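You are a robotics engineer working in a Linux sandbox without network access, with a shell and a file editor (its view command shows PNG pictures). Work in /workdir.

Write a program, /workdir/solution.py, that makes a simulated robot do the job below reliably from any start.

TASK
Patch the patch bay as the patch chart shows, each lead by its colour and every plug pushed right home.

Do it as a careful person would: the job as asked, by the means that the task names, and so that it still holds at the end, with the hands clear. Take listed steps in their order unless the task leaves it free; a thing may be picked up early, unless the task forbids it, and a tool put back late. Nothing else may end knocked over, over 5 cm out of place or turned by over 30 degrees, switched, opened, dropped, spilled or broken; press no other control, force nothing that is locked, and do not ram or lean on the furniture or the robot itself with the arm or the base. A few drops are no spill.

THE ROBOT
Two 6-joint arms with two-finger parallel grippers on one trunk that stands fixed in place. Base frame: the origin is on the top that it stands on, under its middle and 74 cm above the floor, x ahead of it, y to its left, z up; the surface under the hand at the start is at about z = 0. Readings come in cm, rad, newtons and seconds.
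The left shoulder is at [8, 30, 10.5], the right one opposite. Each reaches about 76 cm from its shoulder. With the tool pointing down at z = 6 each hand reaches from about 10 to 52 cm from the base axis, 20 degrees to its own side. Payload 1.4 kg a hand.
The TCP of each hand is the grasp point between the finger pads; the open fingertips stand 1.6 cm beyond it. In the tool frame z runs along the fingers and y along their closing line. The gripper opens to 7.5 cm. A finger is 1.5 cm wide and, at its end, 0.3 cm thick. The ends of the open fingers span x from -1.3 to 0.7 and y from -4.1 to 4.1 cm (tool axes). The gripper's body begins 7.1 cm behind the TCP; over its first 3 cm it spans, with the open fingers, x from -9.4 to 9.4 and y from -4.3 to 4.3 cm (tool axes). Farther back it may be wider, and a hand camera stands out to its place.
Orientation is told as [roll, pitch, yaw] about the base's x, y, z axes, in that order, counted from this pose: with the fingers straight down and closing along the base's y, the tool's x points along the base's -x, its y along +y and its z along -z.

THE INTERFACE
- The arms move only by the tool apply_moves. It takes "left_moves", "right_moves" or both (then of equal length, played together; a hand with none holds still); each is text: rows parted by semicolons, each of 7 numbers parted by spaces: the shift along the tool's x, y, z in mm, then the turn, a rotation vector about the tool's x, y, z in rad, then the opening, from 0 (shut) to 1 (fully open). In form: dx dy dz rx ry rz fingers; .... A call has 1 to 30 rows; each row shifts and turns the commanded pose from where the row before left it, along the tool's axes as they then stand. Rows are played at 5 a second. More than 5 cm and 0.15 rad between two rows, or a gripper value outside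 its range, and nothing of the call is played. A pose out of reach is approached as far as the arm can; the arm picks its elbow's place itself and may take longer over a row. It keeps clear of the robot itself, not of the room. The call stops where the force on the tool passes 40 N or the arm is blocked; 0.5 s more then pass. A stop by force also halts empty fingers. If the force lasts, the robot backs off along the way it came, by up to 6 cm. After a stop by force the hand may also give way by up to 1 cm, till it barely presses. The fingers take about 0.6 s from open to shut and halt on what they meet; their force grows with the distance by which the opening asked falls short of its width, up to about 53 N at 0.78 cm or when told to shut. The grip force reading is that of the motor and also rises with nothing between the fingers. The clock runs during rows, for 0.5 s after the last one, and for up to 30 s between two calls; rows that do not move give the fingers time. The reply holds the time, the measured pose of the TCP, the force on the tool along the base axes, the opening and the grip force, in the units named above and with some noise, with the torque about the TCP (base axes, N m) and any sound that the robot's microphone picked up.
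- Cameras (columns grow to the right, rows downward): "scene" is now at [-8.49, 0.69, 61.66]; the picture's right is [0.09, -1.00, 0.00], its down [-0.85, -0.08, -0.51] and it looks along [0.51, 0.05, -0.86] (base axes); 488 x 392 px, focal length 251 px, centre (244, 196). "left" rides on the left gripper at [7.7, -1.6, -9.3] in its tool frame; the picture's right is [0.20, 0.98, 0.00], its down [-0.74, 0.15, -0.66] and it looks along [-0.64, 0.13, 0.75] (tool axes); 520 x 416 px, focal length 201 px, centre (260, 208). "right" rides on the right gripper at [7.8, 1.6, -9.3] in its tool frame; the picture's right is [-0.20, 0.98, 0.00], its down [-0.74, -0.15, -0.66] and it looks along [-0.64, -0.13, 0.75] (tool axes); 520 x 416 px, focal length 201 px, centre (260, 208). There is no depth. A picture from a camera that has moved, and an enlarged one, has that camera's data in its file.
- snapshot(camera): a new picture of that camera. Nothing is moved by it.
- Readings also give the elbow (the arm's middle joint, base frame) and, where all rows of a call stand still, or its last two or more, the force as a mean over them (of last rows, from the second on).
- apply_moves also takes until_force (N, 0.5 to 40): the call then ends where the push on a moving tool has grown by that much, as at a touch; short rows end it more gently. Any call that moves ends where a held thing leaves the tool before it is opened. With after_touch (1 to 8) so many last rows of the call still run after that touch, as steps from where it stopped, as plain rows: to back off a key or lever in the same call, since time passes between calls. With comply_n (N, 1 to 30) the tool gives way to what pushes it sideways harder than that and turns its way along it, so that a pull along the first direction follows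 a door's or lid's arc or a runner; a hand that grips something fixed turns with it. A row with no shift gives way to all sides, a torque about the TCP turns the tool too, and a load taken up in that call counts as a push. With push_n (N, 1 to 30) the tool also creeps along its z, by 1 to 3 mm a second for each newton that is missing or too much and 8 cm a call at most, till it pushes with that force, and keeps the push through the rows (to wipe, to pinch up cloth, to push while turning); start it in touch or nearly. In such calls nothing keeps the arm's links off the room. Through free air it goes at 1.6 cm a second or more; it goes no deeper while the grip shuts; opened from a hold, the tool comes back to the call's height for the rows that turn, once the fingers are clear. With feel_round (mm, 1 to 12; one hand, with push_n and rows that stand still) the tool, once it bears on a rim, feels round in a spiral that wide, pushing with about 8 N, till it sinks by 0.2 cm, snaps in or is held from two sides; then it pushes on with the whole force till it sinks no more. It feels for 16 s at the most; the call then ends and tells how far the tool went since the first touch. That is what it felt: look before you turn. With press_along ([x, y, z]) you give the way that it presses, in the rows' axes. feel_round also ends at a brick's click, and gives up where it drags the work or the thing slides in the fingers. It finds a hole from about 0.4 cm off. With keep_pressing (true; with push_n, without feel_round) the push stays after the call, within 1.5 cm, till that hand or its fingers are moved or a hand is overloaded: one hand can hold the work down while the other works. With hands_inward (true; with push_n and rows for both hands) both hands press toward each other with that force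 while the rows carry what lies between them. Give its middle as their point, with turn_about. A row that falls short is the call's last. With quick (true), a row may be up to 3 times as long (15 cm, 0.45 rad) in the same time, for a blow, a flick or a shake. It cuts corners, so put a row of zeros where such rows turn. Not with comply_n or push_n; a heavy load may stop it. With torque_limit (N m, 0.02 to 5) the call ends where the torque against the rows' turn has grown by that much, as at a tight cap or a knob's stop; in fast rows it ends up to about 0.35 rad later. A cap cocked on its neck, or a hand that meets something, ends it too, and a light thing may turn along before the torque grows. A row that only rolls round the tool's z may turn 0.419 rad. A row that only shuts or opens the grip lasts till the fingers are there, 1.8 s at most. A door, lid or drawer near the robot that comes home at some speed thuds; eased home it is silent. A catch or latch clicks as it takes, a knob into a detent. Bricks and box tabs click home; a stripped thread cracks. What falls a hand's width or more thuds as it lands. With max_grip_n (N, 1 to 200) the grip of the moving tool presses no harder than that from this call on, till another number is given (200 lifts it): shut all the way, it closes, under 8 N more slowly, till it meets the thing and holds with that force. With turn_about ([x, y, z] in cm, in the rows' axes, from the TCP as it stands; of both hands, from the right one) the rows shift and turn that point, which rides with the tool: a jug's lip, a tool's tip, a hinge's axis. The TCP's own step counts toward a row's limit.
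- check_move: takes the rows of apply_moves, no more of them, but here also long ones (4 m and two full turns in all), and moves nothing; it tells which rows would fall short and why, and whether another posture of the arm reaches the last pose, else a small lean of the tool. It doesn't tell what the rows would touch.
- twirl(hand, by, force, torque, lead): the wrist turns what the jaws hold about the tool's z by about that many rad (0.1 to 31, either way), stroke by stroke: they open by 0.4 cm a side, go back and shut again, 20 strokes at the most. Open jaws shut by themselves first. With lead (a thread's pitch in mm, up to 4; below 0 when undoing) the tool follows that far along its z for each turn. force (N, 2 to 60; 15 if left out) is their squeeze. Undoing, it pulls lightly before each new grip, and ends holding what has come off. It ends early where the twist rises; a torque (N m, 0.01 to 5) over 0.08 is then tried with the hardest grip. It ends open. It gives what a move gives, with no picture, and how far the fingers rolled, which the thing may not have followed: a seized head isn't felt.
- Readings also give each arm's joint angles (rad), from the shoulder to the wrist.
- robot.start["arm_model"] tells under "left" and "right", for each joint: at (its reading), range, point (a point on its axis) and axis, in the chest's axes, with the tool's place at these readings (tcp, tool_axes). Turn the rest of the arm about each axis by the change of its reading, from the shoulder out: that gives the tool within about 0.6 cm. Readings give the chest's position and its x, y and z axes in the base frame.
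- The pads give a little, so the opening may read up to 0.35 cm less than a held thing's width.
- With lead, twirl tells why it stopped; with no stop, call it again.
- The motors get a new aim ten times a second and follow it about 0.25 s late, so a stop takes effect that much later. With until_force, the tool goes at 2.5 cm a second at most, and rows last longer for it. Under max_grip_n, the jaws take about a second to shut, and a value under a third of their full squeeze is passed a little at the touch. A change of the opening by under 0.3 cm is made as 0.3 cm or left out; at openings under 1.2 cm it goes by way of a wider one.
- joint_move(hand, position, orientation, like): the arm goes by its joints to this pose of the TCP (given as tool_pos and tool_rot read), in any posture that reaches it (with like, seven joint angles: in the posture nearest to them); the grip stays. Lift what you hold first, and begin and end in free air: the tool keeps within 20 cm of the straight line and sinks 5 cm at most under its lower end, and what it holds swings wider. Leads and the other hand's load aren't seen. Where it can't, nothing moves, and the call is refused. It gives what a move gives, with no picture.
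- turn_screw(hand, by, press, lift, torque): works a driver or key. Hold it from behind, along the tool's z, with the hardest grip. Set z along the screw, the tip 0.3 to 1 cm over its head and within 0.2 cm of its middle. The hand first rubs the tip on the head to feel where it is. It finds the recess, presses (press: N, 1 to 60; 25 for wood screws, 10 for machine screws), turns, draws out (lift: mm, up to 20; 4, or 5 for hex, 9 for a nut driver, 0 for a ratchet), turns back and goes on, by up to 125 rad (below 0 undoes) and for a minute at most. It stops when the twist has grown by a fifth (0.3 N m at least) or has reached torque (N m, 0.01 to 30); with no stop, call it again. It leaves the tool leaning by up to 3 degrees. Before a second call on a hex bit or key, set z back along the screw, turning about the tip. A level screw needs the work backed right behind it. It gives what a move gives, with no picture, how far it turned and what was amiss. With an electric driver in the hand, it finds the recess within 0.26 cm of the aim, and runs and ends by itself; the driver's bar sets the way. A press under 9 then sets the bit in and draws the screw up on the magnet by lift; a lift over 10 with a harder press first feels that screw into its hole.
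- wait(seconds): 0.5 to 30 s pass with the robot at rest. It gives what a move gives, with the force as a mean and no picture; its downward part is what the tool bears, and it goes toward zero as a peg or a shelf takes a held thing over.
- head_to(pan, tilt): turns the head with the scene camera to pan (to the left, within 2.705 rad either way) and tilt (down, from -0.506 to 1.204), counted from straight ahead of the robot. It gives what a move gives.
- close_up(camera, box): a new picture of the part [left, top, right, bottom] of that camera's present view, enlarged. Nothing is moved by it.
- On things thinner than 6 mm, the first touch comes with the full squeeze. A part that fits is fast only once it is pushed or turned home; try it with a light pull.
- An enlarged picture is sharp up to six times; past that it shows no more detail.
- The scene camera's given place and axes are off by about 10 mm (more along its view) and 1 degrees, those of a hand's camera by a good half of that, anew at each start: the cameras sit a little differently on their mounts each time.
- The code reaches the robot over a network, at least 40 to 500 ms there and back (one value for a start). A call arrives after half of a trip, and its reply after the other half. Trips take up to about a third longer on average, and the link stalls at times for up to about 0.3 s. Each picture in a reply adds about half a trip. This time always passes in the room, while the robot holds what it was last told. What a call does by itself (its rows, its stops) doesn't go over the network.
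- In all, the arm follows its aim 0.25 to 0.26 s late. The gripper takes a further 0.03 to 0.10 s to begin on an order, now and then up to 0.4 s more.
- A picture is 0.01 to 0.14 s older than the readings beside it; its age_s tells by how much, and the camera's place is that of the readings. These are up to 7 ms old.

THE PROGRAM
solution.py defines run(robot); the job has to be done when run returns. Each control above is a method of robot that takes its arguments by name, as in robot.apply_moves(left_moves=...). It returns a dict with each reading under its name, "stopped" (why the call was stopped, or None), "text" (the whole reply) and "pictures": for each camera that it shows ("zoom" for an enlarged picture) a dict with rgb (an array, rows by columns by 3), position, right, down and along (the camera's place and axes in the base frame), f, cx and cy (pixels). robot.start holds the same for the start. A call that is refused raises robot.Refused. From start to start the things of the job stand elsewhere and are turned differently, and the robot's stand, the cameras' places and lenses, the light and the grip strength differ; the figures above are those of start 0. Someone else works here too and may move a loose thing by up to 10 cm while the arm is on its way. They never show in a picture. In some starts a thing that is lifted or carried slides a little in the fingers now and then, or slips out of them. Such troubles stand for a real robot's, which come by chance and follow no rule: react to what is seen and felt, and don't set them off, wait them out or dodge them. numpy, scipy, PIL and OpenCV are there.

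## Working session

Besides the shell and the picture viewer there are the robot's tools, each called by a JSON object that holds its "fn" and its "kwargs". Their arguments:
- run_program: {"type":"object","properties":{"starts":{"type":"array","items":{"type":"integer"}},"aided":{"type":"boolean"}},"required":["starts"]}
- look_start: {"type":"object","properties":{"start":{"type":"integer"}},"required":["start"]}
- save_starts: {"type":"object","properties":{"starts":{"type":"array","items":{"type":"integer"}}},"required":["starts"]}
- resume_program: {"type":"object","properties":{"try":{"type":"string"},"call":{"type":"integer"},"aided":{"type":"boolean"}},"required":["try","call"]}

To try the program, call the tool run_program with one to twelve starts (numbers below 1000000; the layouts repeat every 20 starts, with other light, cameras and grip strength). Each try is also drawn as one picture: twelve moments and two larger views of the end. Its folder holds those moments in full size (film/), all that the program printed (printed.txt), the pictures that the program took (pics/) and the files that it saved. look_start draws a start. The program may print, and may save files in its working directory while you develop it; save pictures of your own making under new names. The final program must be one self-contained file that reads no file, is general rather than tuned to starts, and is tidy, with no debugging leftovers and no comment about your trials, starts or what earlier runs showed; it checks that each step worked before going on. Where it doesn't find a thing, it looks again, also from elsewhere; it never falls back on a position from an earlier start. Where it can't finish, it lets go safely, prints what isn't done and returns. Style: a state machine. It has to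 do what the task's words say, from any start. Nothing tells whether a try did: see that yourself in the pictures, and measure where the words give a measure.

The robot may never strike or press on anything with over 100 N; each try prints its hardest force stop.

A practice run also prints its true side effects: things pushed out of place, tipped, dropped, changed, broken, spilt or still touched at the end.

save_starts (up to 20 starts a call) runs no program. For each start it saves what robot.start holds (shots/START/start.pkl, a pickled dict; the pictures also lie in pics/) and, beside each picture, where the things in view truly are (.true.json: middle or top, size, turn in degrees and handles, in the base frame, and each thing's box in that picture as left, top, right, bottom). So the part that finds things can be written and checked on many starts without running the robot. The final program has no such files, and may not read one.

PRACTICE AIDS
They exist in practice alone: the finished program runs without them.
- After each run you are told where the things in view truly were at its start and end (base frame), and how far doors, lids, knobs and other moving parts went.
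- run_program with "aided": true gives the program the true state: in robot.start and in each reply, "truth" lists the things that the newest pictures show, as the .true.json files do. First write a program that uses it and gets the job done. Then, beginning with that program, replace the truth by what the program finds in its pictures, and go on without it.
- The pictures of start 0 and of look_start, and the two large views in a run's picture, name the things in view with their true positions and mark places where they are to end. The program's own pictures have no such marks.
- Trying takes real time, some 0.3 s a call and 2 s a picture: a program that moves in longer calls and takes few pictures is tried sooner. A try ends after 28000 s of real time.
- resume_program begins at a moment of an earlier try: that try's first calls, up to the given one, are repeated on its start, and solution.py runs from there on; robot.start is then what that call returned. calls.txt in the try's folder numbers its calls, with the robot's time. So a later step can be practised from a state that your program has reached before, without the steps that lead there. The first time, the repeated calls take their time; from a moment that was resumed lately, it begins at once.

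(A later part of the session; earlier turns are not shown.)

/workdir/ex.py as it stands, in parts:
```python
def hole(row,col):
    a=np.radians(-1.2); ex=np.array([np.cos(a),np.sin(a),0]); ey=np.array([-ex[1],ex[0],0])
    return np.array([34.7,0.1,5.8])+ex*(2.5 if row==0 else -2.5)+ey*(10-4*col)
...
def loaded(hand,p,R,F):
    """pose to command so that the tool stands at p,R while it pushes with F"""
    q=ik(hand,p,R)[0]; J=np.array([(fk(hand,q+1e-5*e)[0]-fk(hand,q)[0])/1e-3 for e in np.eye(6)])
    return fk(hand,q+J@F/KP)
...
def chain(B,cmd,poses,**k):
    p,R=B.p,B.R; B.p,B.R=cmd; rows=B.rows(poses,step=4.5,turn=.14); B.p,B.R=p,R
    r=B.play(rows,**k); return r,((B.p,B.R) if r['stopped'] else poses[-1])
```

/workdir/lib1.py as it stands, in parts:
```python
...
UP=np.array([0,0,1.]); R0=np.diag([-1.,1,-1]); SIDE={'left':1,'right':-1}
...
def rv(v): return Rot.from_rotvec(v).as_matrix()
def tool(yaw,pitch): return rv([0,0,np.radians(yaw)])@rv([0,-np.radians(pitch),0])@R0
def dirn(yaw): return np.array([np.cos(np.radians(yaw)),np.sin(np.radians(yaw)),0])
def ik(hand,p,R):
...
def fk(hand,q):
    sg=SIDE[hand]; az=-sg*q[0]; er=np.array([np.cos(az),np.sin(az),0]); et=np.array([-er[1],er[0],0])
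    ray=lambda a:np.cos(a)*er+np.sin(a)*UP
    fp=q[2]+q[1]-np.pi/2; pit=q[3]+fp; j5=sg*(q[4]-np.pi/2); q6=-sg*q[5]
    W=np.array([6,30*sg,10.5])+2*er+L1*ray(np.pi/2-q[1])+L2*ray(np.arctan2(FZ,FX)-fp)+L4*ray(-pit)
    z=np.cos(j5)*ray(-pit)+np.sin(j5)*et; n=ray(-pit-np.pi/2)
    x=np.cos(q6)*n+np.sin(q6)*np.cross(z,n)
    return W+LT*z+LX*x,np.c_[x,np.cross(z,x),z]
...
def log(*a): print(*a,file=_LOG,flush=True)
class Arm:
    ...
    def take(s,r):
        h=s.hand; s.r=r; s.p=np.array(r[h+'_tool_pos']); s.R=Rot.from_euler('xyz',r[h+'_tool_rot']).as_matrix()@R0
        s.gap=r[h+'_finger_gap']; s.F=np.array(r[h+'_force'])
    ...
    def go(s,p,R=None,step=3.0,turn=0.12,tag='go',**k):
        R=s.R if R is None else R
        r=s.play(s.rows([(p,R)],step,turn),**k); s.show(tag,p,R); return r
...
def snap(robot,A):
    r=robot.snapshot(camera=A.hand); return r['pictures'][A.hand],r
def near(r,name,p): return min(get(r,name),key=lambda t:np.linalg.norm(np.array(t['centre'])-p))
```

View /workdir/start0/pics/000_scene.png

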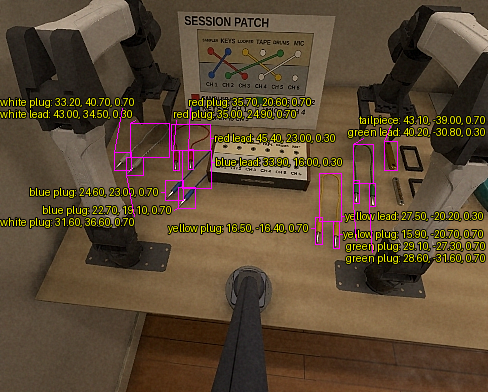

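```bash
cd /workdir; ls runs/016_start0 runs/016_start0/pics | head -120; cat mt.py; cat pic.py; cat runs/022_start0/log.txt | grep -v ' go ' | cut -c1-220 | head -60
```

```text
runs/016_start0:
calls.txt
film
film.png
log.txt
pics
printed.txt
solution.py

runs/016_start0/pics:
000_left.json
000_left.png
000_right.json
000_right.png
000_scene.json
000_scene.png
004_right.json
004_right.png
005_zoom.json
005_zoom.png
008_right.json
008_right.png
009_zoom.json
009_zoom.png
017_zoom.json
017_zoom.png
018_right.json
018_right.png
019_zoom.json
019_zoom.png
023_left.json
023_left.png
024_zoom.json
024_zoom.png
028_left.json
028_left.png
029_zoom.json
029_zoom.png
030_right.json
030_right.png
031_zoom.json
031_zoom.png
032_zoom.json
032_zoom.png
039_left.json
039_left.png
040_zoom.json
040_zoom.png
043_left.json
043_left.png
045_left.json
045_left.png
048_left.json
048_left.png
050_left.json
050_left.png
051_zoom.json
051_zoom.png
053_left.json
053_left.png
054_zoom.json
054_zoom.png
056_left.json
056_left.png
059_left.json
059_left.png
061_left.json
061_left.png
063_left.json
063_left.png
064_zoom.json
064_zoom.png
066_left.json
066_left.png
067_zoom.json
067_zoom.png
070_left.json
070_left.png
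072_left.json
072_left.png
074_left.json
074_left.png
076_left.json
076_left.png
077_zoom.json
077_zoom.png
080_left.json
080_left.png
081_zoom.json
081_zoom.png
083_left.json
083_left.png
085_left.json
085_left.png
087_left.json
087_left.png
089_left.json
089_left.png
091_zoom.json
091_zoom.png
093_left.json
093_left.png
094_zoom.json
094_zoom.png
096_left.json
096_left.png
098_left.json
098_left.png
101_left.json
101_left.png
103_left.json
103_left.png
104_zoom.json
104_zoom.png
106_left.json
106_left.png
107_zoom.json
107_zoom.png
110_left.json
110_left.png
#!/usr/bin/env python3
"""mt.py out cols scale files... : montage"""
import sys, cv2, numpy as np, os
out, cols, sc = sys.argv[1], int(sys.argv[2]), float(sys.argv[3])
ims=[]
for f in sys.argv[4:]:
    im=cv2.imread(f)
    im=cv2.resize(im,None,fx=sc,fy=sc,interpolation=cv2.INTER_AREA if sc<1 else cv2.INTER_CUBIC)
    cv2.putText(im,os.path.basename(f)[:-4],(3,14),0,0.45,(0,255,255),1)
    ims.append(im)
H=max(i.shape[0] for i in ims); W=max(i.shape[1] for i in ims)
rows=(len(ims)+cols-1)//cols
M=np.zeros((rows*H,cols*W,3),np.uint8)
for k,i in enumerate(ims):
    M[(k//cols)*H:(k//cols)*H+i.shape[0],(k%cols)*W:(k%cols)*W+i.shape[1]]=i
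cv2.imwrite(out,M)
import json, numpy as np, cv2
def load(path):
    path=path[:-4] if path.endswith('.png') else path
    d=json.load(open(path+'.json'))
    for k in('position','right','down','along'): d[k]=np.array(d[k],float)
    d['rgb']=cv2.imread(path+'.png')[:,:,::-1].copy(); return d
def ray(p,u,v): return p['right']*(u-p['cx'])/p['f']+p['down']*(v-p['cy'])/p['f']+p['along']
def onz(p,u,v,z):
    r=ray(p,u,v); return p['position']+r*(z-p['position'][2])/r[2]
def proj(p,P):
    d=np.asarray(P,float)-p['position']; z=d@p['along']
    return np.stack([p['cx']+p['f']*(d@p['right'])/z,p['cy']+p['f']*(d@p['down'])/z],-1)
103   pull 8 F [  7.  -10.5   3.4] tip [ 1.03 -2.47  2.34] tilt 9 -79.0  
===== 0 0 0
110 entered F [ 2.1 -2.1  1.4] tip [ 0.23 -0.87  0.1 ] tilt 19 -80.0  stopped in row 3 (left hand): the force on the tool changed 
117 entered F [-3.1  5.9 -0.5] tip [ 0.03 -0.77  0.3 ] tilt 19 -80.0  stopped in row 4 (left hand): the force on the tool changed 
124 entered F [-5.3  6.9  0. ] tip [ 0.04 -0.73  0.32] tilt 20 -80.0  stopped in row 5 (left hand): the force on the tool changed 
130 entered F [ 0.5 -2.   0.7] tip [-0.05 -0.69  0.24] tilt 21 -80.0  stopped in row 2 (left hand): the force on the tool changed 
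134 push 8 F [0.3 0.2 7.6] tip [-0.06 -0.75 -0.04] tilt 22 -81.0  
136 push 12 F [ 1.1 -1.9 12.3] tip [-0.16 -0.75 -0.04] tilt 22 -81.0  
139 push 16 F [-1.8  3.7 13.1] tip [-0.17 -0.69 -0.06] tilt 21 -81.0  
142 push 20 F [-4.1  6.5 16.8] tip [-0.16 -0.75 -0.04] tilt 22 -81.0  
145 push 24 F [-4.5  4.6 21.3] tip [-0.16 -0.75 -0.04] tilt 22 -81.0  
148 push 24 F [-1.1 -1.4 24. ] tip [-0.16 -0.75 -0.04] tilt 22 -81.0  
151 push 24 F [-0.8 -0.3 23.9] tip [-0.16 -0.75 -0.04] tilt 22 -81.0  
152 unload F [-6.6 10.4 -0.1] tip [-0.16 -0.75  0.46] tilt 22 -81.0  
```

```bash
cd /workdir; cat runs/016_start0/calls.txt | cut -c1-150 | sed -n 1,160p
```

```text
1 3.0 s apply_moves
2 5.1 s apply_moves
3 5.2 s snapshot
4 5.4 s close_up
5 6.5 s apply_moves
6 7.7 s apply_moves
7 7.8 s snapshot
8 8.0 s close_up
9 9.9 s apply_moves
10 11.3 s apply_moves
11 12.8 s apply_moves
12 17.8 s apply_moves
13 18.7 s apply_moves
14 18.8 s close_up
15 19.0 s snapshot
16 19.2 s close_up
17 22.1 s apply_moves
18 23.0 s apply_moves
19 23.1 s snapshot
20 23.3 s close_up
21 24.8 s apply_moves
22 26.2 s apply_moves
23 27.1 s apply_moves
24 27.2 s snapshot
25 27.4 s close_up
26 27.7 s snapshot
27 27.9 s close_up
28 28.0 s close_up
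29 29.3 s apply_moves
30 30.6 s apply_moves
31 31.9 s apply_moves
32 35.3 s apply_moves
33 35.5 s snapshot
34 35.6 s close_up
35 37.4 s apply_moves
36 38.4 s apply_moves
37 38.5 s snapshot
38 39.5 s apply_moves
39 39.7 s snapshot
40 40.6 s apply_moves
41 40.8 s snapshot
42 41.7 s apply_moves
43 41.8 s snapshot
44 42.0 s close_up
45 43.5 s apply_moves
46 43.6 s snapshot
47 43.8 s close_up
48 44.8 s apply_moves
49 44.9 s snapshot
50 45.8 s apply_moves
51 45.9 s snapshot
52 46.8 s apply_moves
53 47.0 s snapshot
54 47.9 s apply_moves
55 48.0 s snapshot
56 48.2 s close_up
57 50.0 s apply_moves
58 50.1 s snapshot
59 50.3 s close_up
60 51.4 s apply_moves
61 51.5 s snapshot
62 52.5 s apply_moves
63 52.6 s snapshot
64 53.5 s apply_moves
65 53.6 s snapshot
66 54.5 s apply_moves
67 54.6 s snapshot
68 54.8 s close_up
69 57.0 s apply_moves
70 57.2 s snapshot
71 57.4 s close_up
72 58.7 s apply_moves
73 58.8 s snapshot
74 59.7 s apply_moves
75 59.8 s snapshot
76 60.8 s apply_moves
77 60.9 s snapshot
78 62.0 s apply_moves
79 62.2 s snapshot
80 62.4 s close_up
81 63.8 s apply_moves
82 63.9 s snapshot
83 64.1 s close_up
84 65.3 s apply_moves
85 65.4 s snapshot
86 66.3 s apply_moves
87 66.4 s snapshot
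88 67.3 s apply_moves
89 67.5 s snapshot
90 68.5 s apply_moves
91 68.7 s snapshot
92 68.9 s close_up
93 71.5 s apply_moves
94 71.6 s snapshot
95 71.8 s close_up
96 73.1 s apply_moves
97 73.3 s snapshot
98 74.2 s apply_moves
99 74.4 s snapshot
100 75.3 s apply_moves
101 75.4 s snapshot
102 76.3 s apply_moves
103 76.5 s snapshot
104 76.7 s close_up
105 78.5 s apply_moves
106 78.6 s snapshot
107 78.8 s close_up
108 80.0 s apply_moves
109 80.1 s snapshot
110 81.0 s apply_moves
111 81.2 s snapshot
112 82.1 s apply_moves
113 82.3 s snapshot
114 83.2 s apply_moves
115 83.3 s snapshot
116 83.5 s close_up
117 86.0 s apply_moves
118 86.2 s snapshot
119 86.4 s close_up
120 87.5 s apply_moves
121 87.6 s snapshot
122 88.6 s apply_moves
123 88.7 s snapshot
124 89.6 s apply_moves
125 89.7 s snapshot
126 90.6 s apply_moves
127 90.7 s snapshot
128 90.9 s close_up
129 92.6 s apply_moves
130 92.7 s snapshot
131 92.9 s close_up
132 94.0 s apply_moves
133 94.1 s snapshot
134 95.0 s apply_moves
135 95.1 s snapshot
136 96.3 s apply_moves
137 96.4 s snapshot
138 97.3 s apply_moves
139 97.4 s snapshot
140 97.6 s close_up
141 100.4 s apply_moves
142 100.5 s snapshot
143 100.7 s close_up
144 102.0 s apply_moves
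```

```bash
cd /workdir; P=runs/016_start0/pics; python3 mt.py v/a.png 3 1 $P/004_right.png $P/017_zoom.png $P/023_left.png $P/032_zoom.png $P/050_left.png $P/051_zoom.png; cat runs/016_start0/log.txt | cut -c1-200 | sed -n 20,45p; tail -12 runs/016_start0/log.txt | cut -c1-250
```

```text
{'name': 'green plug', 'centre': [21.5, -6.5, 14.6], 'size': [1.4, 1.4, 7.2], 'yaw': -3.0, 'tilt': 17, 'foot_top_z': [11.0, 18.3]} plug in B [1.05 0.11 1.64] [ 0.48 -0.02  0.88]
37.4 left swing p [35.15 -4.46 15.14] err [ 0.08 -0.51  0.34] [-1.4 -0.8 -0.2] F [-5.3  6.   1. ] gap 1.26 53.5  
38.4 left go p [36.94 -5.64 12.24] err [-0.13  0.31 -0.06] [0.6 0.6 0.1] F [-3.1  2.  -0.1] gap 1.26 53.2  
39.5 left go p [37.3  -6.22 12.33] err [ 0.22 -0.41  0.59] [-0.5 -0.5  0.1] F [ 5.3 -5.9  3.6] gap 1.26 52.6  
40.6 left go p [37.08 -5.76 11.14] err [ 0.15  0.06 -0.78] [0.4 0.1 0.3] F [-1.3  0.5  0. ] gap 1.26 53.5  
41.7 left go p [36.98 -5.68 11.16] err [-0.04  0.15 -0.58] [0.6 0.3 0. ] F [-1.7  2.9  0.2] gap 1.26 52.7  
BEFORE [0, 0] [0.06 0.17 0.  ] 3 11.0
43.5 left go p [37.02 -5.72 11.14] err [ 0.04 -0.04  2.18] [0.4 0.1 0. ] F [ 3.7 -5.   3.7] gap 1.26 52.6 stopped in row 4 (left hand): the force on the tool changed by as much 
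AFTER [0, 0] [0.06 0.07 0.  ] 3 11.0
44.8 left go p [37.03 -5.7  11.16] err [ 0.05 -0.02 -0.4 ] [ 0.1  0.2 -0.3] F [ 1.1 -2.2  0.6] gap 1.26 53.0  
45.8 left go p [37.1  -5.68 11.26] err [-0.02  0.09 -0.5 ] [ 0.1  0.1 -0.1] F [-1.3  1.  -0.4] gap 1.26 53.0  
46.8 left go p [37.21 -5.78 11.96] err [ 0.02 -0.03  0.2 ] [-0.3 -0.3 -0.1] F [-2.   2.1 -0.2] gap 1.26 52.9  
47.9 left go p [37.15 -5.75 11.93] err [ 0.06 -0.07  0.18] [-0.1 -0.1 -0.1] F [ 0.9 -0.5  0. ] gap 1.26 52.8  
BEFORE [0.15, 0] [0.16 0.07 0.7 ] 3 11.0
50.0 left go p [37.01 -5.61 11.21] err [-0.14  0.14  1.48] [ 0.2  0.2 -0.1] F [ 4.  -4.6  0.8] gap 1.26 53.3 stopped in row 5 (left hand): the force on the tool changed by as much 
AFTER [0.15, 0] [0.06 0.17 0.  ] 3 11.0
51.4 left go p [37.2  -5.71 11.86] err [ 0.05  0.04 -0.47] [-0.  -0.4  0.1] F [-2.1  1.3 -0.2] gap 1.26 53.3  
52.5 left go p [37.02 -5.68 11.89] err [0.24 0.03 0.14] [ 0.2 -0.2 -0. ] F [ 2.1 -1.8 -0.3] gap 1.26 52.9  
53.5 left go p [36.89 -5.82 11.9 ] err [0.18 0.03 0.11] [ 0.1 -0.1 -0. ] F [ 2.2 -1.4 -0.5] gap 1.26 53.3  
54.5 left go p [36.65 -6.01 11.84] err [-0.03 -0.02  0.04] [-0.2  0.2  0.3] F [ 2.  -3.1  0.9] gap 1.26 53.6  
BEFORE [-0.15, 0] [-0.14 -0.03  0.6 ] 3 11.0
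57.0 left go p [36.63 -6.12 10.35] err [-0.02 -0.11  0.71] [-0.2 -0.   0.2] F [-0.3  0.1  0.4] gap 1.26 53.2 stopped in row 7 (left hand): the force on the tool changed by as much 
AFTER [-0.15, 0] [-0.14 -0.13 -0.8 ] 3 11.0
58.7 left go p [36.44 -5.87 11.55] err [-0.21  0.14 -0.69] [0.3 0.4 0.1] F [-4.2  5.9  0.2] gap 1.26 52.8  
59.7 left go p [36.63 -5.82 11.87] err [-0.15 -0.03  0.12] [ 0.1  0.1 -0.1] F [-0.2  0.8 -0.6] gap 1.26 52.5  
60.8 left go p [36.72 -5.77 11.85] err [-0.15 -0.03  0.08] [0.2 0.1 0.1] F [-3.7  4.1  0.2] gap 1.26 53.2  
90.6 left go p [37.   -5.39 11.61] err [ 0.04  0.04 -0.1 ] [0.3 0.3 0.3] F [-0.7 -1.6  1.2] gap 1.26 53.5  
BEFORE [0, 0.25] [0.06 0.47 0.5 ] 3 11.0
92.6 left go p [37.08 -5.46 11.15] err [ 0.08 -0.07  1.74] [ 0.3  0.1 -0.1] F [-0.7  0.  -0.2] gap 1.26 52.9 stopped in row 5 (left hand): the force on the tool changed by as much 
AFTER [0, 0.25] [0.16 0.37 0.  ] 3 10.0
94.0 left go p [36.99 -5.28 11.2 ] err [-0.01  0.11 -0.81] [ 0.6  0.4 -0.1] F [-3.6  2.7 -0.2] gap 1.26 53.6  
95.0 left go p [37.24 -5.96 12.6 ] err [0.21 0.14 0.8 ] [-0.8 -0.6 -0.1] F [-3.3  5.  -0.7] gap 1.26 53.2  
96.3 left go p [36.84 -6.15 12.12] err [ 0.07 -0.04  0.43] [-0.4 -0.2 -0.3] F [-4.1  5.4 -0.1] gap 1.26 52.8  
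97.3 left go p [36.68 -6.28 11.89] err [-0.09 -0.18  0.18] [-0.1  0.  -0. ] F [0.2 1.  0.9] gap 1.26 52.9  
BEFORE [0, -0.25] [-0.14 -0.33  0.8 ] 3 11.0
100.4 left go p [36.65 -6.16 10.24] err [-0.03  0.12  0.55] [ 0.2  0.1 -0. ] F [ 0.1  0.5 -0.3] gap 1.26 53.0 stopped in row 9 (left hand): the force on the tool changed by as much 
AFTER [0, -0.25] [-0.14 -0.23 -0.9 ] 3 11.0
102.0 left go p [36.64 -6.25 12.32] err [-0.04  0.03  0.03] [0.2 0.2 0.1] F [-3.4  6.   0.1] gap 1.26 52.9  
```

View /workdir/v/a.png

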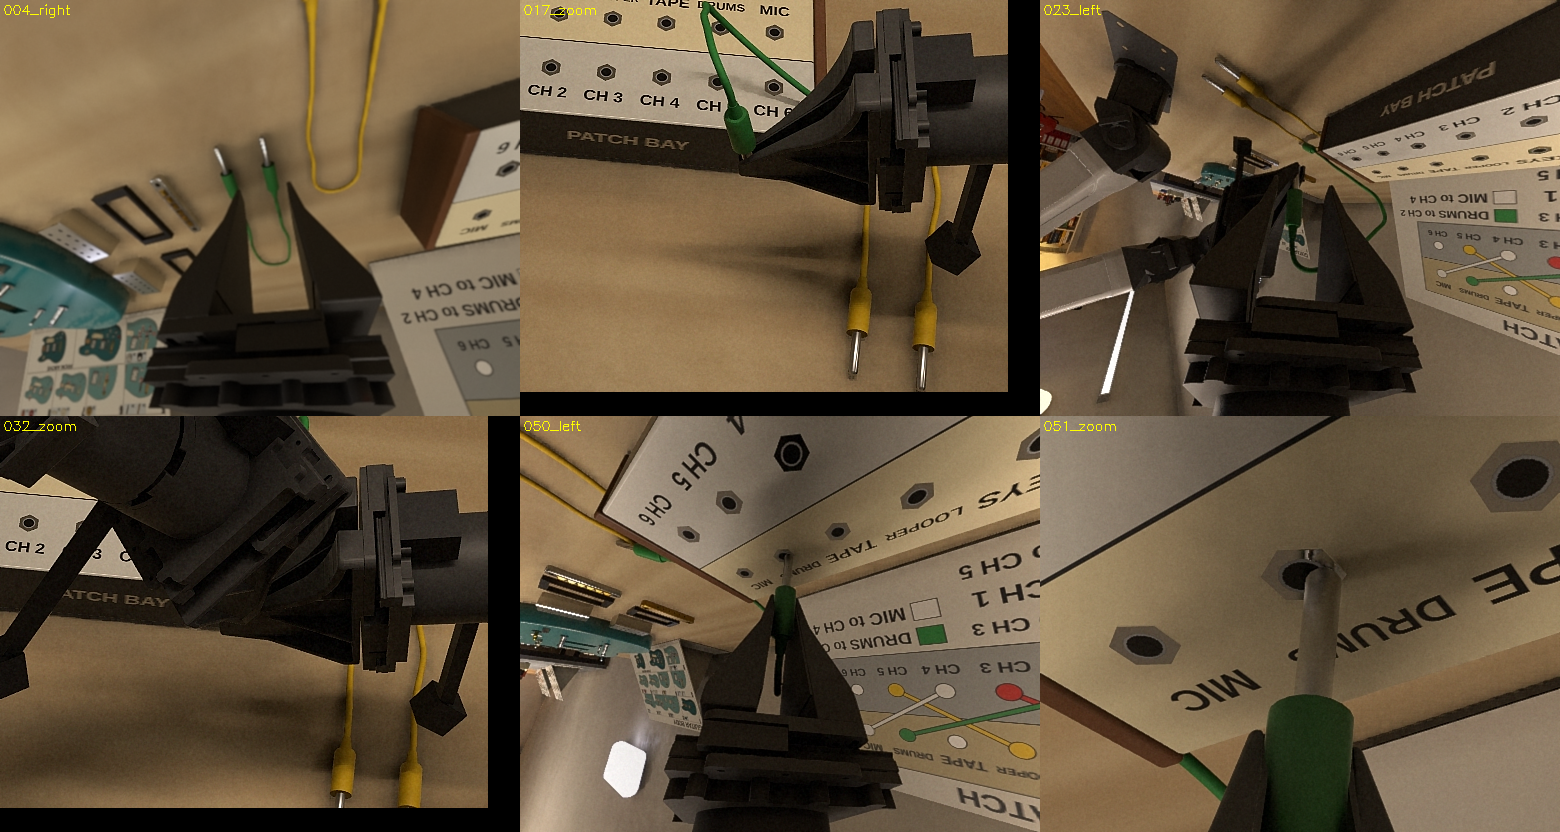

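```bash
cd /workdir; cat > t.py <<'EOF'
from scipy.optimize import least_squares
def run(robot):
    B=Arm(robot,'left'); name='green plug'
    H=hole(0,4)
    def see():
        pic,r=snap(robot,B); t=near(r,name,B.p); return np.array(t['centre']),t['tilt']
    def calib(R0_):
        obs=[]; p=np.r_[H[:2],13.0]
        for az in (0,120,240,None):
            B.go(p,R0_ if az is None else rv(np.radians(8)*dirn(az))@R0_); c,t=see(); obs.append((B.p,B.R,c,t))
        f=lambda x:[np.degrees(np.arccos(-(R@np.r_[x,1]/np.linalg.norm(np.r_[x,1]))[2]))-t for p,R,c,t in obs]
        s=least_squares(f,[0.57,0]); a=np.r_[s.x,1]; a/=np.linalg.norm(a)
        ch=np.mean([R.T@(c-p) for p,R,c,t in obs],0); log('CAL',a,ch,s.fun); return a,ch
    Rn=tool(-45,30)
    cmd=None
    def rep(tag):
        c,t=see(); r=B.r; log(f"{r['clock']:.0f}",tag,'F',B.F,'depth %.1f'%(9.4-c[2]),'c',(c-H)[:2],'tilt',t,'inhand',B.R.T@(c-B.p),'snap' if 'snap' in r['text'] else '',(r['stopped'] or '')[:60]); return 9.4-c[2]
    def wig(p0,R,f0,f,amp,dz,mode='cone',n=8):
        nonlocal cmd
        poses=[]; z=B.p[2]; N=n
        for i in range(1,N+3):
            a=np.radians(amp)*min(1,i/2,(N+2-i)/2); w=a*dirn(360*i/n)
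            if mode=='cross': w=np.radians(amp)*np.array([[1,0,0],[0,0,0],[-1,0,0],[0,0,0],[0,1,0],[0,0,0],[0,-1,0],[0,0,0],[0,0,0],[0,0,0]][i-1])
            if mode=='twist': w=np.radians(amp)*np.sin(2*np.pi*i/10)*UP
            Q=rv(w); p=np.r_[p0[:2],z+dz]; c=np.r_[p0[:2],5.2]
            poses.append(loaded('left',c+Q@(p-c),Q@R,-(f0+(f-f0)*min(1,i/3))*UP))
        r,cmd=chain(B,cmd,poses); return r
    def out(p0,R):
        nonlocal cmd
        f0=0
        for f in (6,9,12,15,18,21,24):
            wig(p0,R,-f0,-f,2,0.3); f0=f; d=rep(f'  pull {f}')
            if d<0: break
        r,cmd=chain(B,cmd,[(np.r_[p0[:2],13.],R)])
    def enter(tilt,az,a,ch):
        nonlocal cmd
        want=np.sin(np.radians(tilt))*dirn(az)-np.cos(np.radians(tilt))*UP
        R=rv(np.cross(Rn@a,want))@Rn
        for k in range(4):
            for i in range(5):
                c,t=see(); T=c+3.6*B.R@a; e=H+[0,0,0.6]-T
                if np.abs(e[:2]).max()<0.08 and abs(e[2])<0.3 and i: break
                B.go(T+e+R@B.R.T@(B.p-T),R)
            p0=B.p; B.go(B.p-1.8*UP,step=0.3,until_force=8); d=rep('entered')
            if d>0.4: break
            B.go(p0+0.4*UP,step=0.7)
        cmd=(B.p,B.R); return cmd
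    for tilt,az,amp,mode in TESTS:
        a,ch=calib(Rn)
        log('=====',tilt,az,amp,mode); p0,R=enter(tilt,az,a,ch); f0=0
        for f in (10,16,22,24,24,24):
            r=wig(p0,R,f0,f,amp,-0.4,mode); f0=0 if r['stopped'] else f; d=rep(f'push {f}')
            if 'snap' in r['text'] or (d>2.35 and not FULL): break
        r,cmd=chain(B,cmd,[(np.r_[p0[:2],B.p[2]+0.5],R)]); rep('unload')
        out(p0,R)
FULL=False
TESTS=((0,0,0,'cone'),(4,45,4,'cone'),(4,45,4,'cross'),(4,135,4,'cone'),(4,135,4,'cross'),(4,135,15,'twist'))
EOF
cat lib1.py ex.py t.py > solution.py
```

```text
(no output)
```

{"fn": "resume_program", "kwargs": {"try": "016_start0", "call": 35, "aided": true}}

```text
start 0: the program ran to its end; ended at 304 s after 313 calls; force stops 1, the hardest at 40 N; side effects: pb green a is still touched; pb green lead is still touched; picture: runs/023_start0/film.png
truly, at the start (base frame, cm): red lead middle [45.4, 23.0, 0.3]; red plug middle [35.0, 24.9, 0.7], turned -80.0 degrees; red plug middle [35.7, 20.6, 0.7], turned -80.0 degrees; blue lead middle [33.9, 16.0, 0.3]; blue plug middle [24.6, 23.0, 0.7], turned -116.0 degrees; blue plug middle [22.7, 19.1, 0.7], turned -116.0 degrees; yellow lead middle [27.5, -20.2, 0.3]; yellow plug middle [16.5, -16.4, 0.7], turned -98.0 degrees; yellow plug middle [15.9, -20.7, 0.7], turned -98.0 degrees; green lead middle [40.2, -30.8, 0.3]; green plug middle [29.1, -27.3, 0.7], turned -97.0 degrees; green plug middle [28.6, -31.6, 0.7], turned -97.0 degrees; white lead middle [43.0, 34.5, 0.3]; white plug middle [33.2, 40.7, 0.7], turned -111.0 degrees; white plug middle [31.6, 36.6, 0.7], turned -111.0 degrees; tailpiece middle [43.1, -39.0, 0.7], turned -90.0 degrees
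truly, at the end (base frame, cm): red lead middle [45.4, 23.0, 0.3]; blue lead middle [33.9, 16.0, 0.3]; blue plug middle [24.6, 23.0, 0.7], turned -116.0 degrees; blue plug middle [22.7, 19.1, 0.7], turned -116.0 degrees; yellow lead middle [27.5, -20.2, 0.3]; yellow plug middle [16.5, -16.4, 0.7], turned -98.0 degrees; yellow plug middle [15.9, -20.7, 0.7], turned -98.0 degrees; green lead middle [41.9, -11.8, 9.1]; green plug middle [37.0, -6.2, 11.6], turned 7.0 degrees; green plug middle [35.3, -22.1, 0.7], turned 138.0 degrees; white lead middle [43.0, 34.5, 0.3]; white plug middle [33.2, 40.7, 0.7], turned -111.0 degrees; white plug middle [31.6, 36.6, 0.7], turned -111.0 degrees; patch bay middle [34.7, 0.1, 3.0], turned -91.0 degrees; patch chart middle [60.4, 4.1, 13.3], turned -88.0 degrees; guitar bridge middle [30.5, -39.0, 0.7], turned -90.0 degrees
```

```bash
cd /workdir; grep -v ' go ' runs/023*/log.txt | cut -c1-170
```

```text
CAL [0.46 0.04 0.89] [0.85 0.17 1.58] [ 0.35  0.37  0.31 -0.09]
===== 0 0 0 cone
46 entered F [ 0.6 -0.6  1.3] depth 0.6 c [0.03 0.05] tilt 0 inhand [0.82 0.21 1.46]  
49 push 10 F [0.  0.  7.8] depth 1.8 c [ 0.03 -0.05] tilt 0 inhand [0.61 0.19 1.4 ]  
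52 push 16 F [ 1.3 -2.8 15.7] depth 3.0 c [ 0.03 -0.05] tilt 0 inhand [0.46 0.21 1.35] snap 
53 unload F [ 1.1 -2.   3.5] depth 3.0 c [ 0.03 -0.05] tilt 0 inhand [0.8  0.17 1.54]  
56   pull 6 F [ 6.8 -8.6  0.4] depth 3.0 c [ 0.03 -0.05] tilt 0 inhand [0.96 0.14 1.68]  
59   pull 9 F [ 5.2 -7.5 -0.5] depth 2.9 c [ 0.03 -0.05] tilt 1 inhand [1.02 0.15 1.69]  
62   pull 12 F [ 7.9 -8.4 -0.2] depth 2.1 c [ 0.03 -0.05] tilt 0 inhand [1.05 0.14 1.72]  
65   pull 15 F [ 7.1 -8.3  3.8] depth -4.6 c [ 2.33 -3.15] tilt 13 inhand [1.08 0.03 1.62]  
CAL [0.47 0.04 0.88] [0.83 0.15 1.53] [ 0.31  0.35  0.37 -0.12]
===== 4 45 4 cone
76 entered F [-1.   2.  -1.2] depth -0.3 c [-0.17 -0.25] tilt 4 inhand [0.82 0.23 1.56]  stopped in row 4 (left hand): the force on the tool changed 
84 entered F [ 3.8 -4.9  1.1] depth 0.3 c [-0.17 -0.15] tilt 4 inhand [0.86 0.13 1.6 ]  stopped in row 4 (left hand): the force on the tool changed 
92 entered F [ 5.4 -7.3  2.9] depth -0.3 c [-0.17 -0.15] tilt 4 inhand [0.9  0.22 1.54]  stopped in row 4 (left hand): the force on the tool changed 
96 entered F [ 0.2  0.6 -0.2] depth -0.8 c [-0.07 -0.25] tilt 4 inhand [0.78 0.21 1.58]  stopped in row 3 (left hand): the force on the tool changed 
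100 push 10 F [ 4.3 -6.3 11.2] depth 0.0 c [-0.77  0.45] tilt 5 inhand [0.73 0.12 1.36]  
103 push 16 F [-0.1 -2.8 17.3] depth 0.0 c [-0.77  0.45] tilt 5 inhand [0.54 0.16 1.24]  
106 push 22 F [-0.8 -2.5 24.3] depth 0.0 c [-0.77  0.45] tilt 5 inhand [0.15 0.2  1.05]  
109 push 24 F [-1.4 -3.  25.9] depth 0.1 c [-0.77  0.45] tilt 5 inhand [-0.04  0.22  0.89]  
112 push 24 F [ 0.  -3.2 26.7] depth 0.1 c [-0.77  0.55] tilt 5 inhand [-0.05  0.29  0.75]  
114 push 24 F [-0.4 -2.8 26.6] depth 0.1 c [-0.77  0.55] tilt 5 inhand [-0.05  0.29  0.73]  
116 unload F [-7.2  7.7 -3.3] depth 0.0 c [-0.57  0.25] tilt 5 inhand [0.8  0.1  1.49]  
119   pull 6 F [ 7.8 -9.4  3.8] depth -2.8 c [ 0.63 -1.45] tilt 6 inhand [1.11 0.04 1.66]  
CAL [0.47 0.04 0.88] [0.88 0.16 1.54] [ 0.1  -0.28  0.36 -0.61]
===== 4 45 4 cross
130 entered F [-2.5  2.6 -1.8] depth 0.7 c [-0.17 -0.15] tilt 4 inhand [0.85 0.29 1.55]  stopped in row 6 (left hand): the force on the tool changed 
133 push 10 F [-3.  4.  5.] depth 1.1 c [-0.17 -0.15] tilt 4 inhand [0.64 0.31 1.43]  
136 push 16 F [-2.1  3.2 12.6] depth 1.4 c [-0.07 -0.05] tilt 3 inhand [0.43 0.47 1.36]  
139 push 22 F [-1.6  3.  19. ] depth 1.7 c [-0.07 -0.05] tilt 2 inhand [0.31 0.46 1.22]  
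142 push 24 F [-2.8  3.7 21. ] depth 1.8 c [-0.07 -0.05] tilt 2 inhand [-0.04  0.49  0.91]  
144 push 24 F [-2.   3.5 21.6] depth 1.9 c [-0.07 -0.05] tilt 2 inhand [-0.2   0.49  0.66]  
147 push 24 F [-2.6  4.2 23.7] depth 2.0 c [-0.07 -0.05] tilt 2 inhand [-0.25  0.48  0.52]  
149 unload F [-1.3  2.7 -0.3] depth 2.0 c [-0.07 -0.05] tilt 2 inhand [0.82 0.33 1.33]  
152   pull 6 F [ 9.6 -7.6 -2.5] depth 1.9 c [-0.07 -0.05] tilt 2 inhand [0.92 0.32 1.49]  
154   pull 9 F [ 5.5 -4.5 -5.2] depth 1.4 c [-0.17 -0.15] tilt 3 inhand [0.93 0.21 1.53]  
157   pull 12 F [ 4.4 -5.   4.3] depth -4.5 c [ 1.33 -2.55] tilt 11 inhand [ 0.97 -0.03  1.39]  
CAL [0.47 0.04 0.88] [0.82 0.16 1.38] [-0.15 -0.26  0.02 -0.21]
===== 4 135 4 cone
168 entered F [-5.1  5.6 -3.3] depth -0.6 c [ 0.13 -0.15] tilt 4 inhand [0.73 0.13 1.36]  stopped in row 4 (left hand): the force on the tool changed 
171 entered F [-0.3 -1.3  0.3] depth -0.5 c [ 0.23 -0.15] tilt 4 inhand [0.72 0.17 1.36]  stopped in row 2 (left hand): the force on the tool changed 
176 entered F [-1.4  1.5 -1.4] depth 0.3 c [ 0.23 -0.15] tilt 5 inhand [0.72 0.19 1.4 ]  stopped in row 4 (left hand): the force on the tool changed 
180 entered F [-3.6  3.1 -2.1] depth 0.6 c [ 0.23 -0.15] tilt 5 inhand [0.73 0.22 1.41]  stopped in row 5 (left hand): the force on the tool changed 
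183 push 10 F [ 6.  -8.3  9.6] depth 1.8 c [-0.07  0.05] tilt 0 inhand [0.61 0.16 1.27]  
186 push 16 F [ 3.  -5.  15.8] depth 2.9 c [ 0.03 -0.05] tilt 0 inhand [0.37 0.18 1.15] snap 
187 unload F [-0.8 -0.5 -0.2] depth 2.9 c [0.03 0.05] tilt 0 inhand [0.68 0.22 1.34]  
190   pull 6 F [ 5.5 -6.8 -2.5] depth 2.9 c [ 0.03 -0.05] tilt 0 inhand [0.76 0.16 1.55]  
193   pull 9 F [ 6.5 -6.9 -2.7] depth 2.2 c [ 0.03 -0.05] tilt 0 inhand [0.75 0.16 1.48]  
196   pull 12 F [ 3.  -4.7  2.4] depth -2.9 c [ 1.63 -2.35] tilt 10 inhand [0.78 0.05 1.44]  
CAL [0.38 0.03 0.92] [0.71 0.17 1.36] [-0.01 -0.03  0.37 -0.36]
===== 4 135 4 cross
206 entered F [-6.2  5.6 -3.3] depth -0.8 c [ 0.23 -0.25] tilt 4 inhand [0.55 0.12 1.36]  stopped in row 3 (left hand): the force on the tool changed 
211 entered F [ 4.4 -4.1  1.5] depth -0.2 c [ 0.23 -0.25] tilt 4 inhand [0.64 0.09 1.43]  stopped in row 2 (left hand): the force on the tool changed 
218 entered F [-2.6  3.1 -2.9] depth -0.1 c [ 0.03 -0.05] tilt 5 inhand [0.62 0.2  1.37]  stopped in row 3 (left hand): the force on the tool changed 
223 entered F [ 4.9 -4.9  2.3] depth -0.1 c [ 0.13 -0.05] tilt 4 inhand [0.61 0.25 1.46]  stopped in row 2 (left hand): the force on the tool changed 
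227 push 10 F [-5.1  4.1 -0.4] depth 1.0 c [ 0.03 -0.25] tilt 4 inhand [0.48 0.04 1.36]  
230 push 16 F [-4.5  4.2  9.2] depth 2.0 c [-0.07 -0.05] tilt 0 inhand [0.37 0.1  1.13]  
233 push 22 F [-2.8  4.4 17.5] depth 2.9 c [ 0.03 -0.05] tilt 1 inhand [0.19 0.22 1.08] snap 
235 unload F [ 7.6 -9.5  2.9] depth 2.9 c [ 0.03 -0.05] tilt 1 inhand [0.6  0.17 1.44]  
238   pull 6 F [ 6.1 -6.9 -3.6] depth 2.8 c [ 0.03 -0.05] tilt 1 inhand [0.68 0.18 1.5 ]  
241   pull 9 F [ 11.4 -14.   -2.2] depth 2.2 c [ 0.03 -0.05] tilt 1 inhand [0.71 0.27 1.54]  
244   pull 12 F [ 3.3 -4.   2.2] depth -3.2 c [ 1.23 -2.05] tilt 8 inhand [0.66 0.06 1.37]  
CAL [0.34 0.03 0.94] [0.69 0.19 1.33] [ 0.18  0.24 -0.15 -0.11]
===== 4 135 15 twist
254 entered F [ 4.  -4.7  2.5] depth 0.3 c [ 0.13 -0.15] tilt 4 inhand [0.58 0.13 1.35]  stopped in row 2 (left hand): the force on the tool changed 
260 entered F [ 6.5 -8.2  2.5] depth -0.2 c [ 0.13 -0.15] tilt 3 inhand [0.57 0.09 1.43]  stopped in row 2 (left hand): the force on the tool changed 
265 entered F [ 0.3 -1.1 -0.4] depth -0.6 c [ 0.23 -0.15] tilt 3 inhand [0.57 0.17 1.34]  stopped in row 2 (left hand): the force on the tool changed 
270 entered F [-1.8  1.6 -0.9] depth -0.3 c [ 0.23 -0.15] tilt 3 inhand [0.55 0.26 1.37]  stopped in row 3 (left hand): the force on the tool changed 
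275 push 10 F [ 3.7 -4.3  9.4] depth 0.0 c [0.03 0.15] tilt 5 inhand [0.45 0.17 1.24]  
279 push 16 F [ 2.9 -3.  20.8] depth 0.0 c [-0.07  0.25] tilt 3 inhand [0.44 0.19 1.04]  
282 push 22 F [-2.3  3.6 22. ] depth 0.0 c [-0.07  0.25] tilt 3 inhand [0.21 0.19 0.79]  
286 push 24 F [ 3.3 -1.8 28.5] depth 0.0 c [-0.07  0.25] tilt 3 inhand [0.19 0.22 0.74]  
290 push 24 F [-2.7  3.4 24.3] depth 0.0 c [-0.07  0.15] tilt 3 inhand [0.1  0.21 0.61]  
293 push 24 F [ 3.4 -3.7  2.7] depth 2.7 c [ 0.03 -0.05] tilt 1 inhand [0.44 0.34 1.18]  stopped in row 12 (left hand): the force on the tool passed 
294 unload F [ 8.7 -9.6  5.5] depth 2.7 c [-0.07  0.05] tilt 1 inhand [0.55 0.21 1.2 ]  
297   pull 6 F [ 6.7 -8.1 -0.2] depth 2.7 c [ 0.03 -0.05] tilt 1 inhand [0.55 0.17 1.34]  
300   pull 9 F [ 12.9 -14.   -0.8] depth 2.6 c [ 0.03 -0.05] tilt 1 inhand [0.6  0.25 1.41]  
303   pull 12 F [ 5.7 -7.5  2.4] depth -1.1 c [ 0.93 -1.55] tilt 5 inhand [0.61 0.02 1.27]  
```

```bash
cd /workdir; cat > t.py <<'EOF'
import pickle
def run(robot):
    out=[]
    A={h:Arm(robot,h) for h in ('left','right')}
    cmd={h:(A[h].p,A[h].R) for h in A}
    def both(tg,hold=0):
        rows={}
        for h,a in A.items():
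            p,R=a.p,a.R; a.p,a.R=cmd[h]; rows[h]=a.rows(tg[h],step=4.5,turn=.14); a.p,a.R=p,R; cmd[h]=tg[h][-1]
        n=max(len(r) for r in rows.values())+hold
        for h in rows: rows[h]+= [np.r_[np.zeros(6),A[h].open]]*(n-len(rows[h]))
        r=robot.apply_moves(**{h+'_moves':';'.join(' '.join(f'{x:.6f}' for x in r) for r in rows[h]) for h in rows})
        for h,a in A.items():
            a.take(r); out.append(dict(h=h,t=r['clock'],qc=ik(h,*cmd[h])[0],q=ik(h,a.p,a.R)[0],qr=r[h+'_joint angles'],F=a.F,T=r[h+'_torque'],p=a.p,pc=cmd[h][0]))
    def line(h,p,R,n=14):
        q0,q1=ik(h,*cmd[h])[0],ik(h,np.array(p,float),R)[0]; p0=cmd[h][0]
        return [(p0+(p-p0)*t+UP*8*np.sin(np.pi*t),fk(h,q0+(q1-q0)*t)[1]) for t in np.linspace(0,1,n+1)[1:]]
    both({'left':line('left',np.array([37,2,16.]),tool(-45,30)),'right':line('right',np.array([30,-30,10.]),tool(0,0))})
    q0={h:ik(h,*cmd[h])[0] for h in A}
    seq=[0.04]+list(np.arange(0.035,-0.041,-0.005))+list(np.arange(-0.035,0.041,0.005))
    for d in seq: both({h:[fk(h,q0[h]+d*np.array([1,1,-1,1,1,1]))] for h in A})
    rng=np.random.default_rng(0)
    for i in range(30):
        d=rng.uniform(-.04,.04,6); both({h:[fk(h,q0[h]+d)] for h in A})
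        if i%3==0: both({h:[fk(h,q0[h]+d)] for h in A},hold=5)
    pickle.dump(out,open('id.pkl','wb'))
EOF
cat lib1.py ex.py t.py > solution.py
```

```text
(no output)
```

{"fn": "run_program", "kwargs": {"starts": [0,7], "aided": true}}

```text
start 0: the program ran to its end; ended at 74 s after 74 calls; force stops 0; side effects: none; picture: runs/024_start0/film.png
truly, at the start (base frame, cm): red lead middle [45.4, 23.0, 0.3]; red plug middle [35.0, 24.9, 0.7], turned -80.0 degrees; red plug middle [35.7, 20.6, 0.7], turned -80.0 degrees; blue lead middle [33.9, 16.0, 0.3]; blue plug middle [24.6, 23.0, 0.7], turned -116.0 degrees; blue plug middle [22.7, 19.1, 0.7], turned -116.0 degrees; yellow lead middle [27.5, -20.2, 0.3]; yellow plug middle [16.5, -16.4, 0.7], turned -98.0 degrees; yellow plug middle [15.9, -20.7, 0.7], turned -98.0 degrees; green lead middle [40.2, -30.8, 0.3]; green plug middle [29.1, -27.3, 0.7], turned -97.0 degrees; green plug middle [28.6, -31.6, 0.7], turned -97.0 degrees; white lead middle [43.0, 34.5, 0.3]; white plug middle [33.2, 40.7, 0.7], turned -111.0 degrees; white plug middle [31.6, 36.6, 0.7], turned -111.0 degrees; tailpiece middle [43.1, -39.0, 0.7], turned -90.0 degrees
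truly, at the end (base frame, cm): red lead middle [45.4, 23.0, 0.3]; red plug middle [35.0, 24.9, 0.7], turned -80.0 degrees; red plug middle [35.7, 20.6, 0.7], turned -80.0 degrees; blue lead middle [33.9, 16.0, 0.3]; blue plug middle [24.6, 23.0, 0.7], turned -116.0 degrees; blue plug middle [22.7, 19.1, 0.7], turned -116.0 degrees; yellow lead middle [27.5, -20.2, 0.3]; yellow plug middle [16.5, -16.4, 0.7], turned -98.0 degrees; yellow plug middle [15.9, -20.7, 0.7], turned -98.0 degrees; green lead middle [40.2, -30.8, 0.3]; green plug middle [29.1, -27.3, 0.7], turned -97.0 degrees; green plug middle [28.6, -31.6, 0.7], turned -97.0 degrees; white lead middle [43.0, 34.5, 0.3]; white plug middle [33.2, 40.7, 0.7], turned -111.0 degrees; white plug middle [31.6, 36.6, 0.7], turned -111.0 degrees; tailpiece middle [43.1, -39.0, 0.7], turned -90.0 degrees

start 7: the program ran to its end; ended at 104 s after 74 calls; force stops 0; side effects: none; picture: runs/024_start7/film.png
truly, at the start (base frame, cm): red lead middle [29.3, 14.7, 0.3]; red plug middle [18.7, 15.2, 0.7], turned -97.0 degrees; red plug middle [18.1, 10.8, 0.7], turned -97.0 degrees; blue lead middle [34.9, 29.8, 0.3]; blue plug middle [23.8, 33.1, 0.7], turned -95.0 degrees; blue plug middle [23.3, 28.7, 0.7], turned -96.0 degrees; yellow lead middle [31.4, -15.4, 0.3]; yellow plug middle [22.6, -7.5, 0.7], turned -110.0 degrees; yellow plug middle [21.1, -11.6, 0.7], turned -110.0 degrees; green lead middle [50.6, -25.6, 0.3]; green plug middle [39.0, -25.4, 0.7], turned -80.0 degrees; green plug middle [39.8, -29.7, 0.7], turned -80.0 degrees; white lead middle [29.3, 40.8, 0.3]; tailpiece middle [43.1, -39.0, 0.7], turned -90.0 degrees; guitar bridge middle [30.5, -39.0,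 0.7], turned -90.0 degrees; pickup ring middle [42.7, -45.3, 0.5], turned -90.0 degrees
truly, at the end (base frame, cm): red lead middle [29.3, 14.7, 0.3]; red plug middle [18.7, 15.2, 0.7], turned -97.0 degrees; red plug middle [18.1, 10.8, 0.7], turned -97.0 degrees; blue lead middle [34.9, 29.8, 0.3]; blue plug middle [23.8, 33.1, 0.7], turned -95.0 degrees; blue plug middle [23.3, 28.7, 0.7], turned -96.0 degrees; yellow lead middle [31.4, -15.4, 0.3]; yellow plug middle [22.6, -7.5, 0.7], turned -110.0 degrees; yellow plug middle [21.1, -11.6, 0.7], turned -110.0 degrees; green lead middle [50.6, -25.6, 0.3]; green plug middle [39.0, -25.4, 0.7], turned -80.0 degrees; green plug middle [39.8, -29.7, 0.7], turned -80.0 degrees; white lead middle [29.3, 40.8, 0.3]; tailpiece middle [43.1, -39.0, 0.7], turned -90.0 degrees; guitar bridge middle [30.5, -39.0, 0.7], turned -90.0 degrees; pickup ring middle [42.7, -45.3, 0.5], turned -90.0 degrees
```

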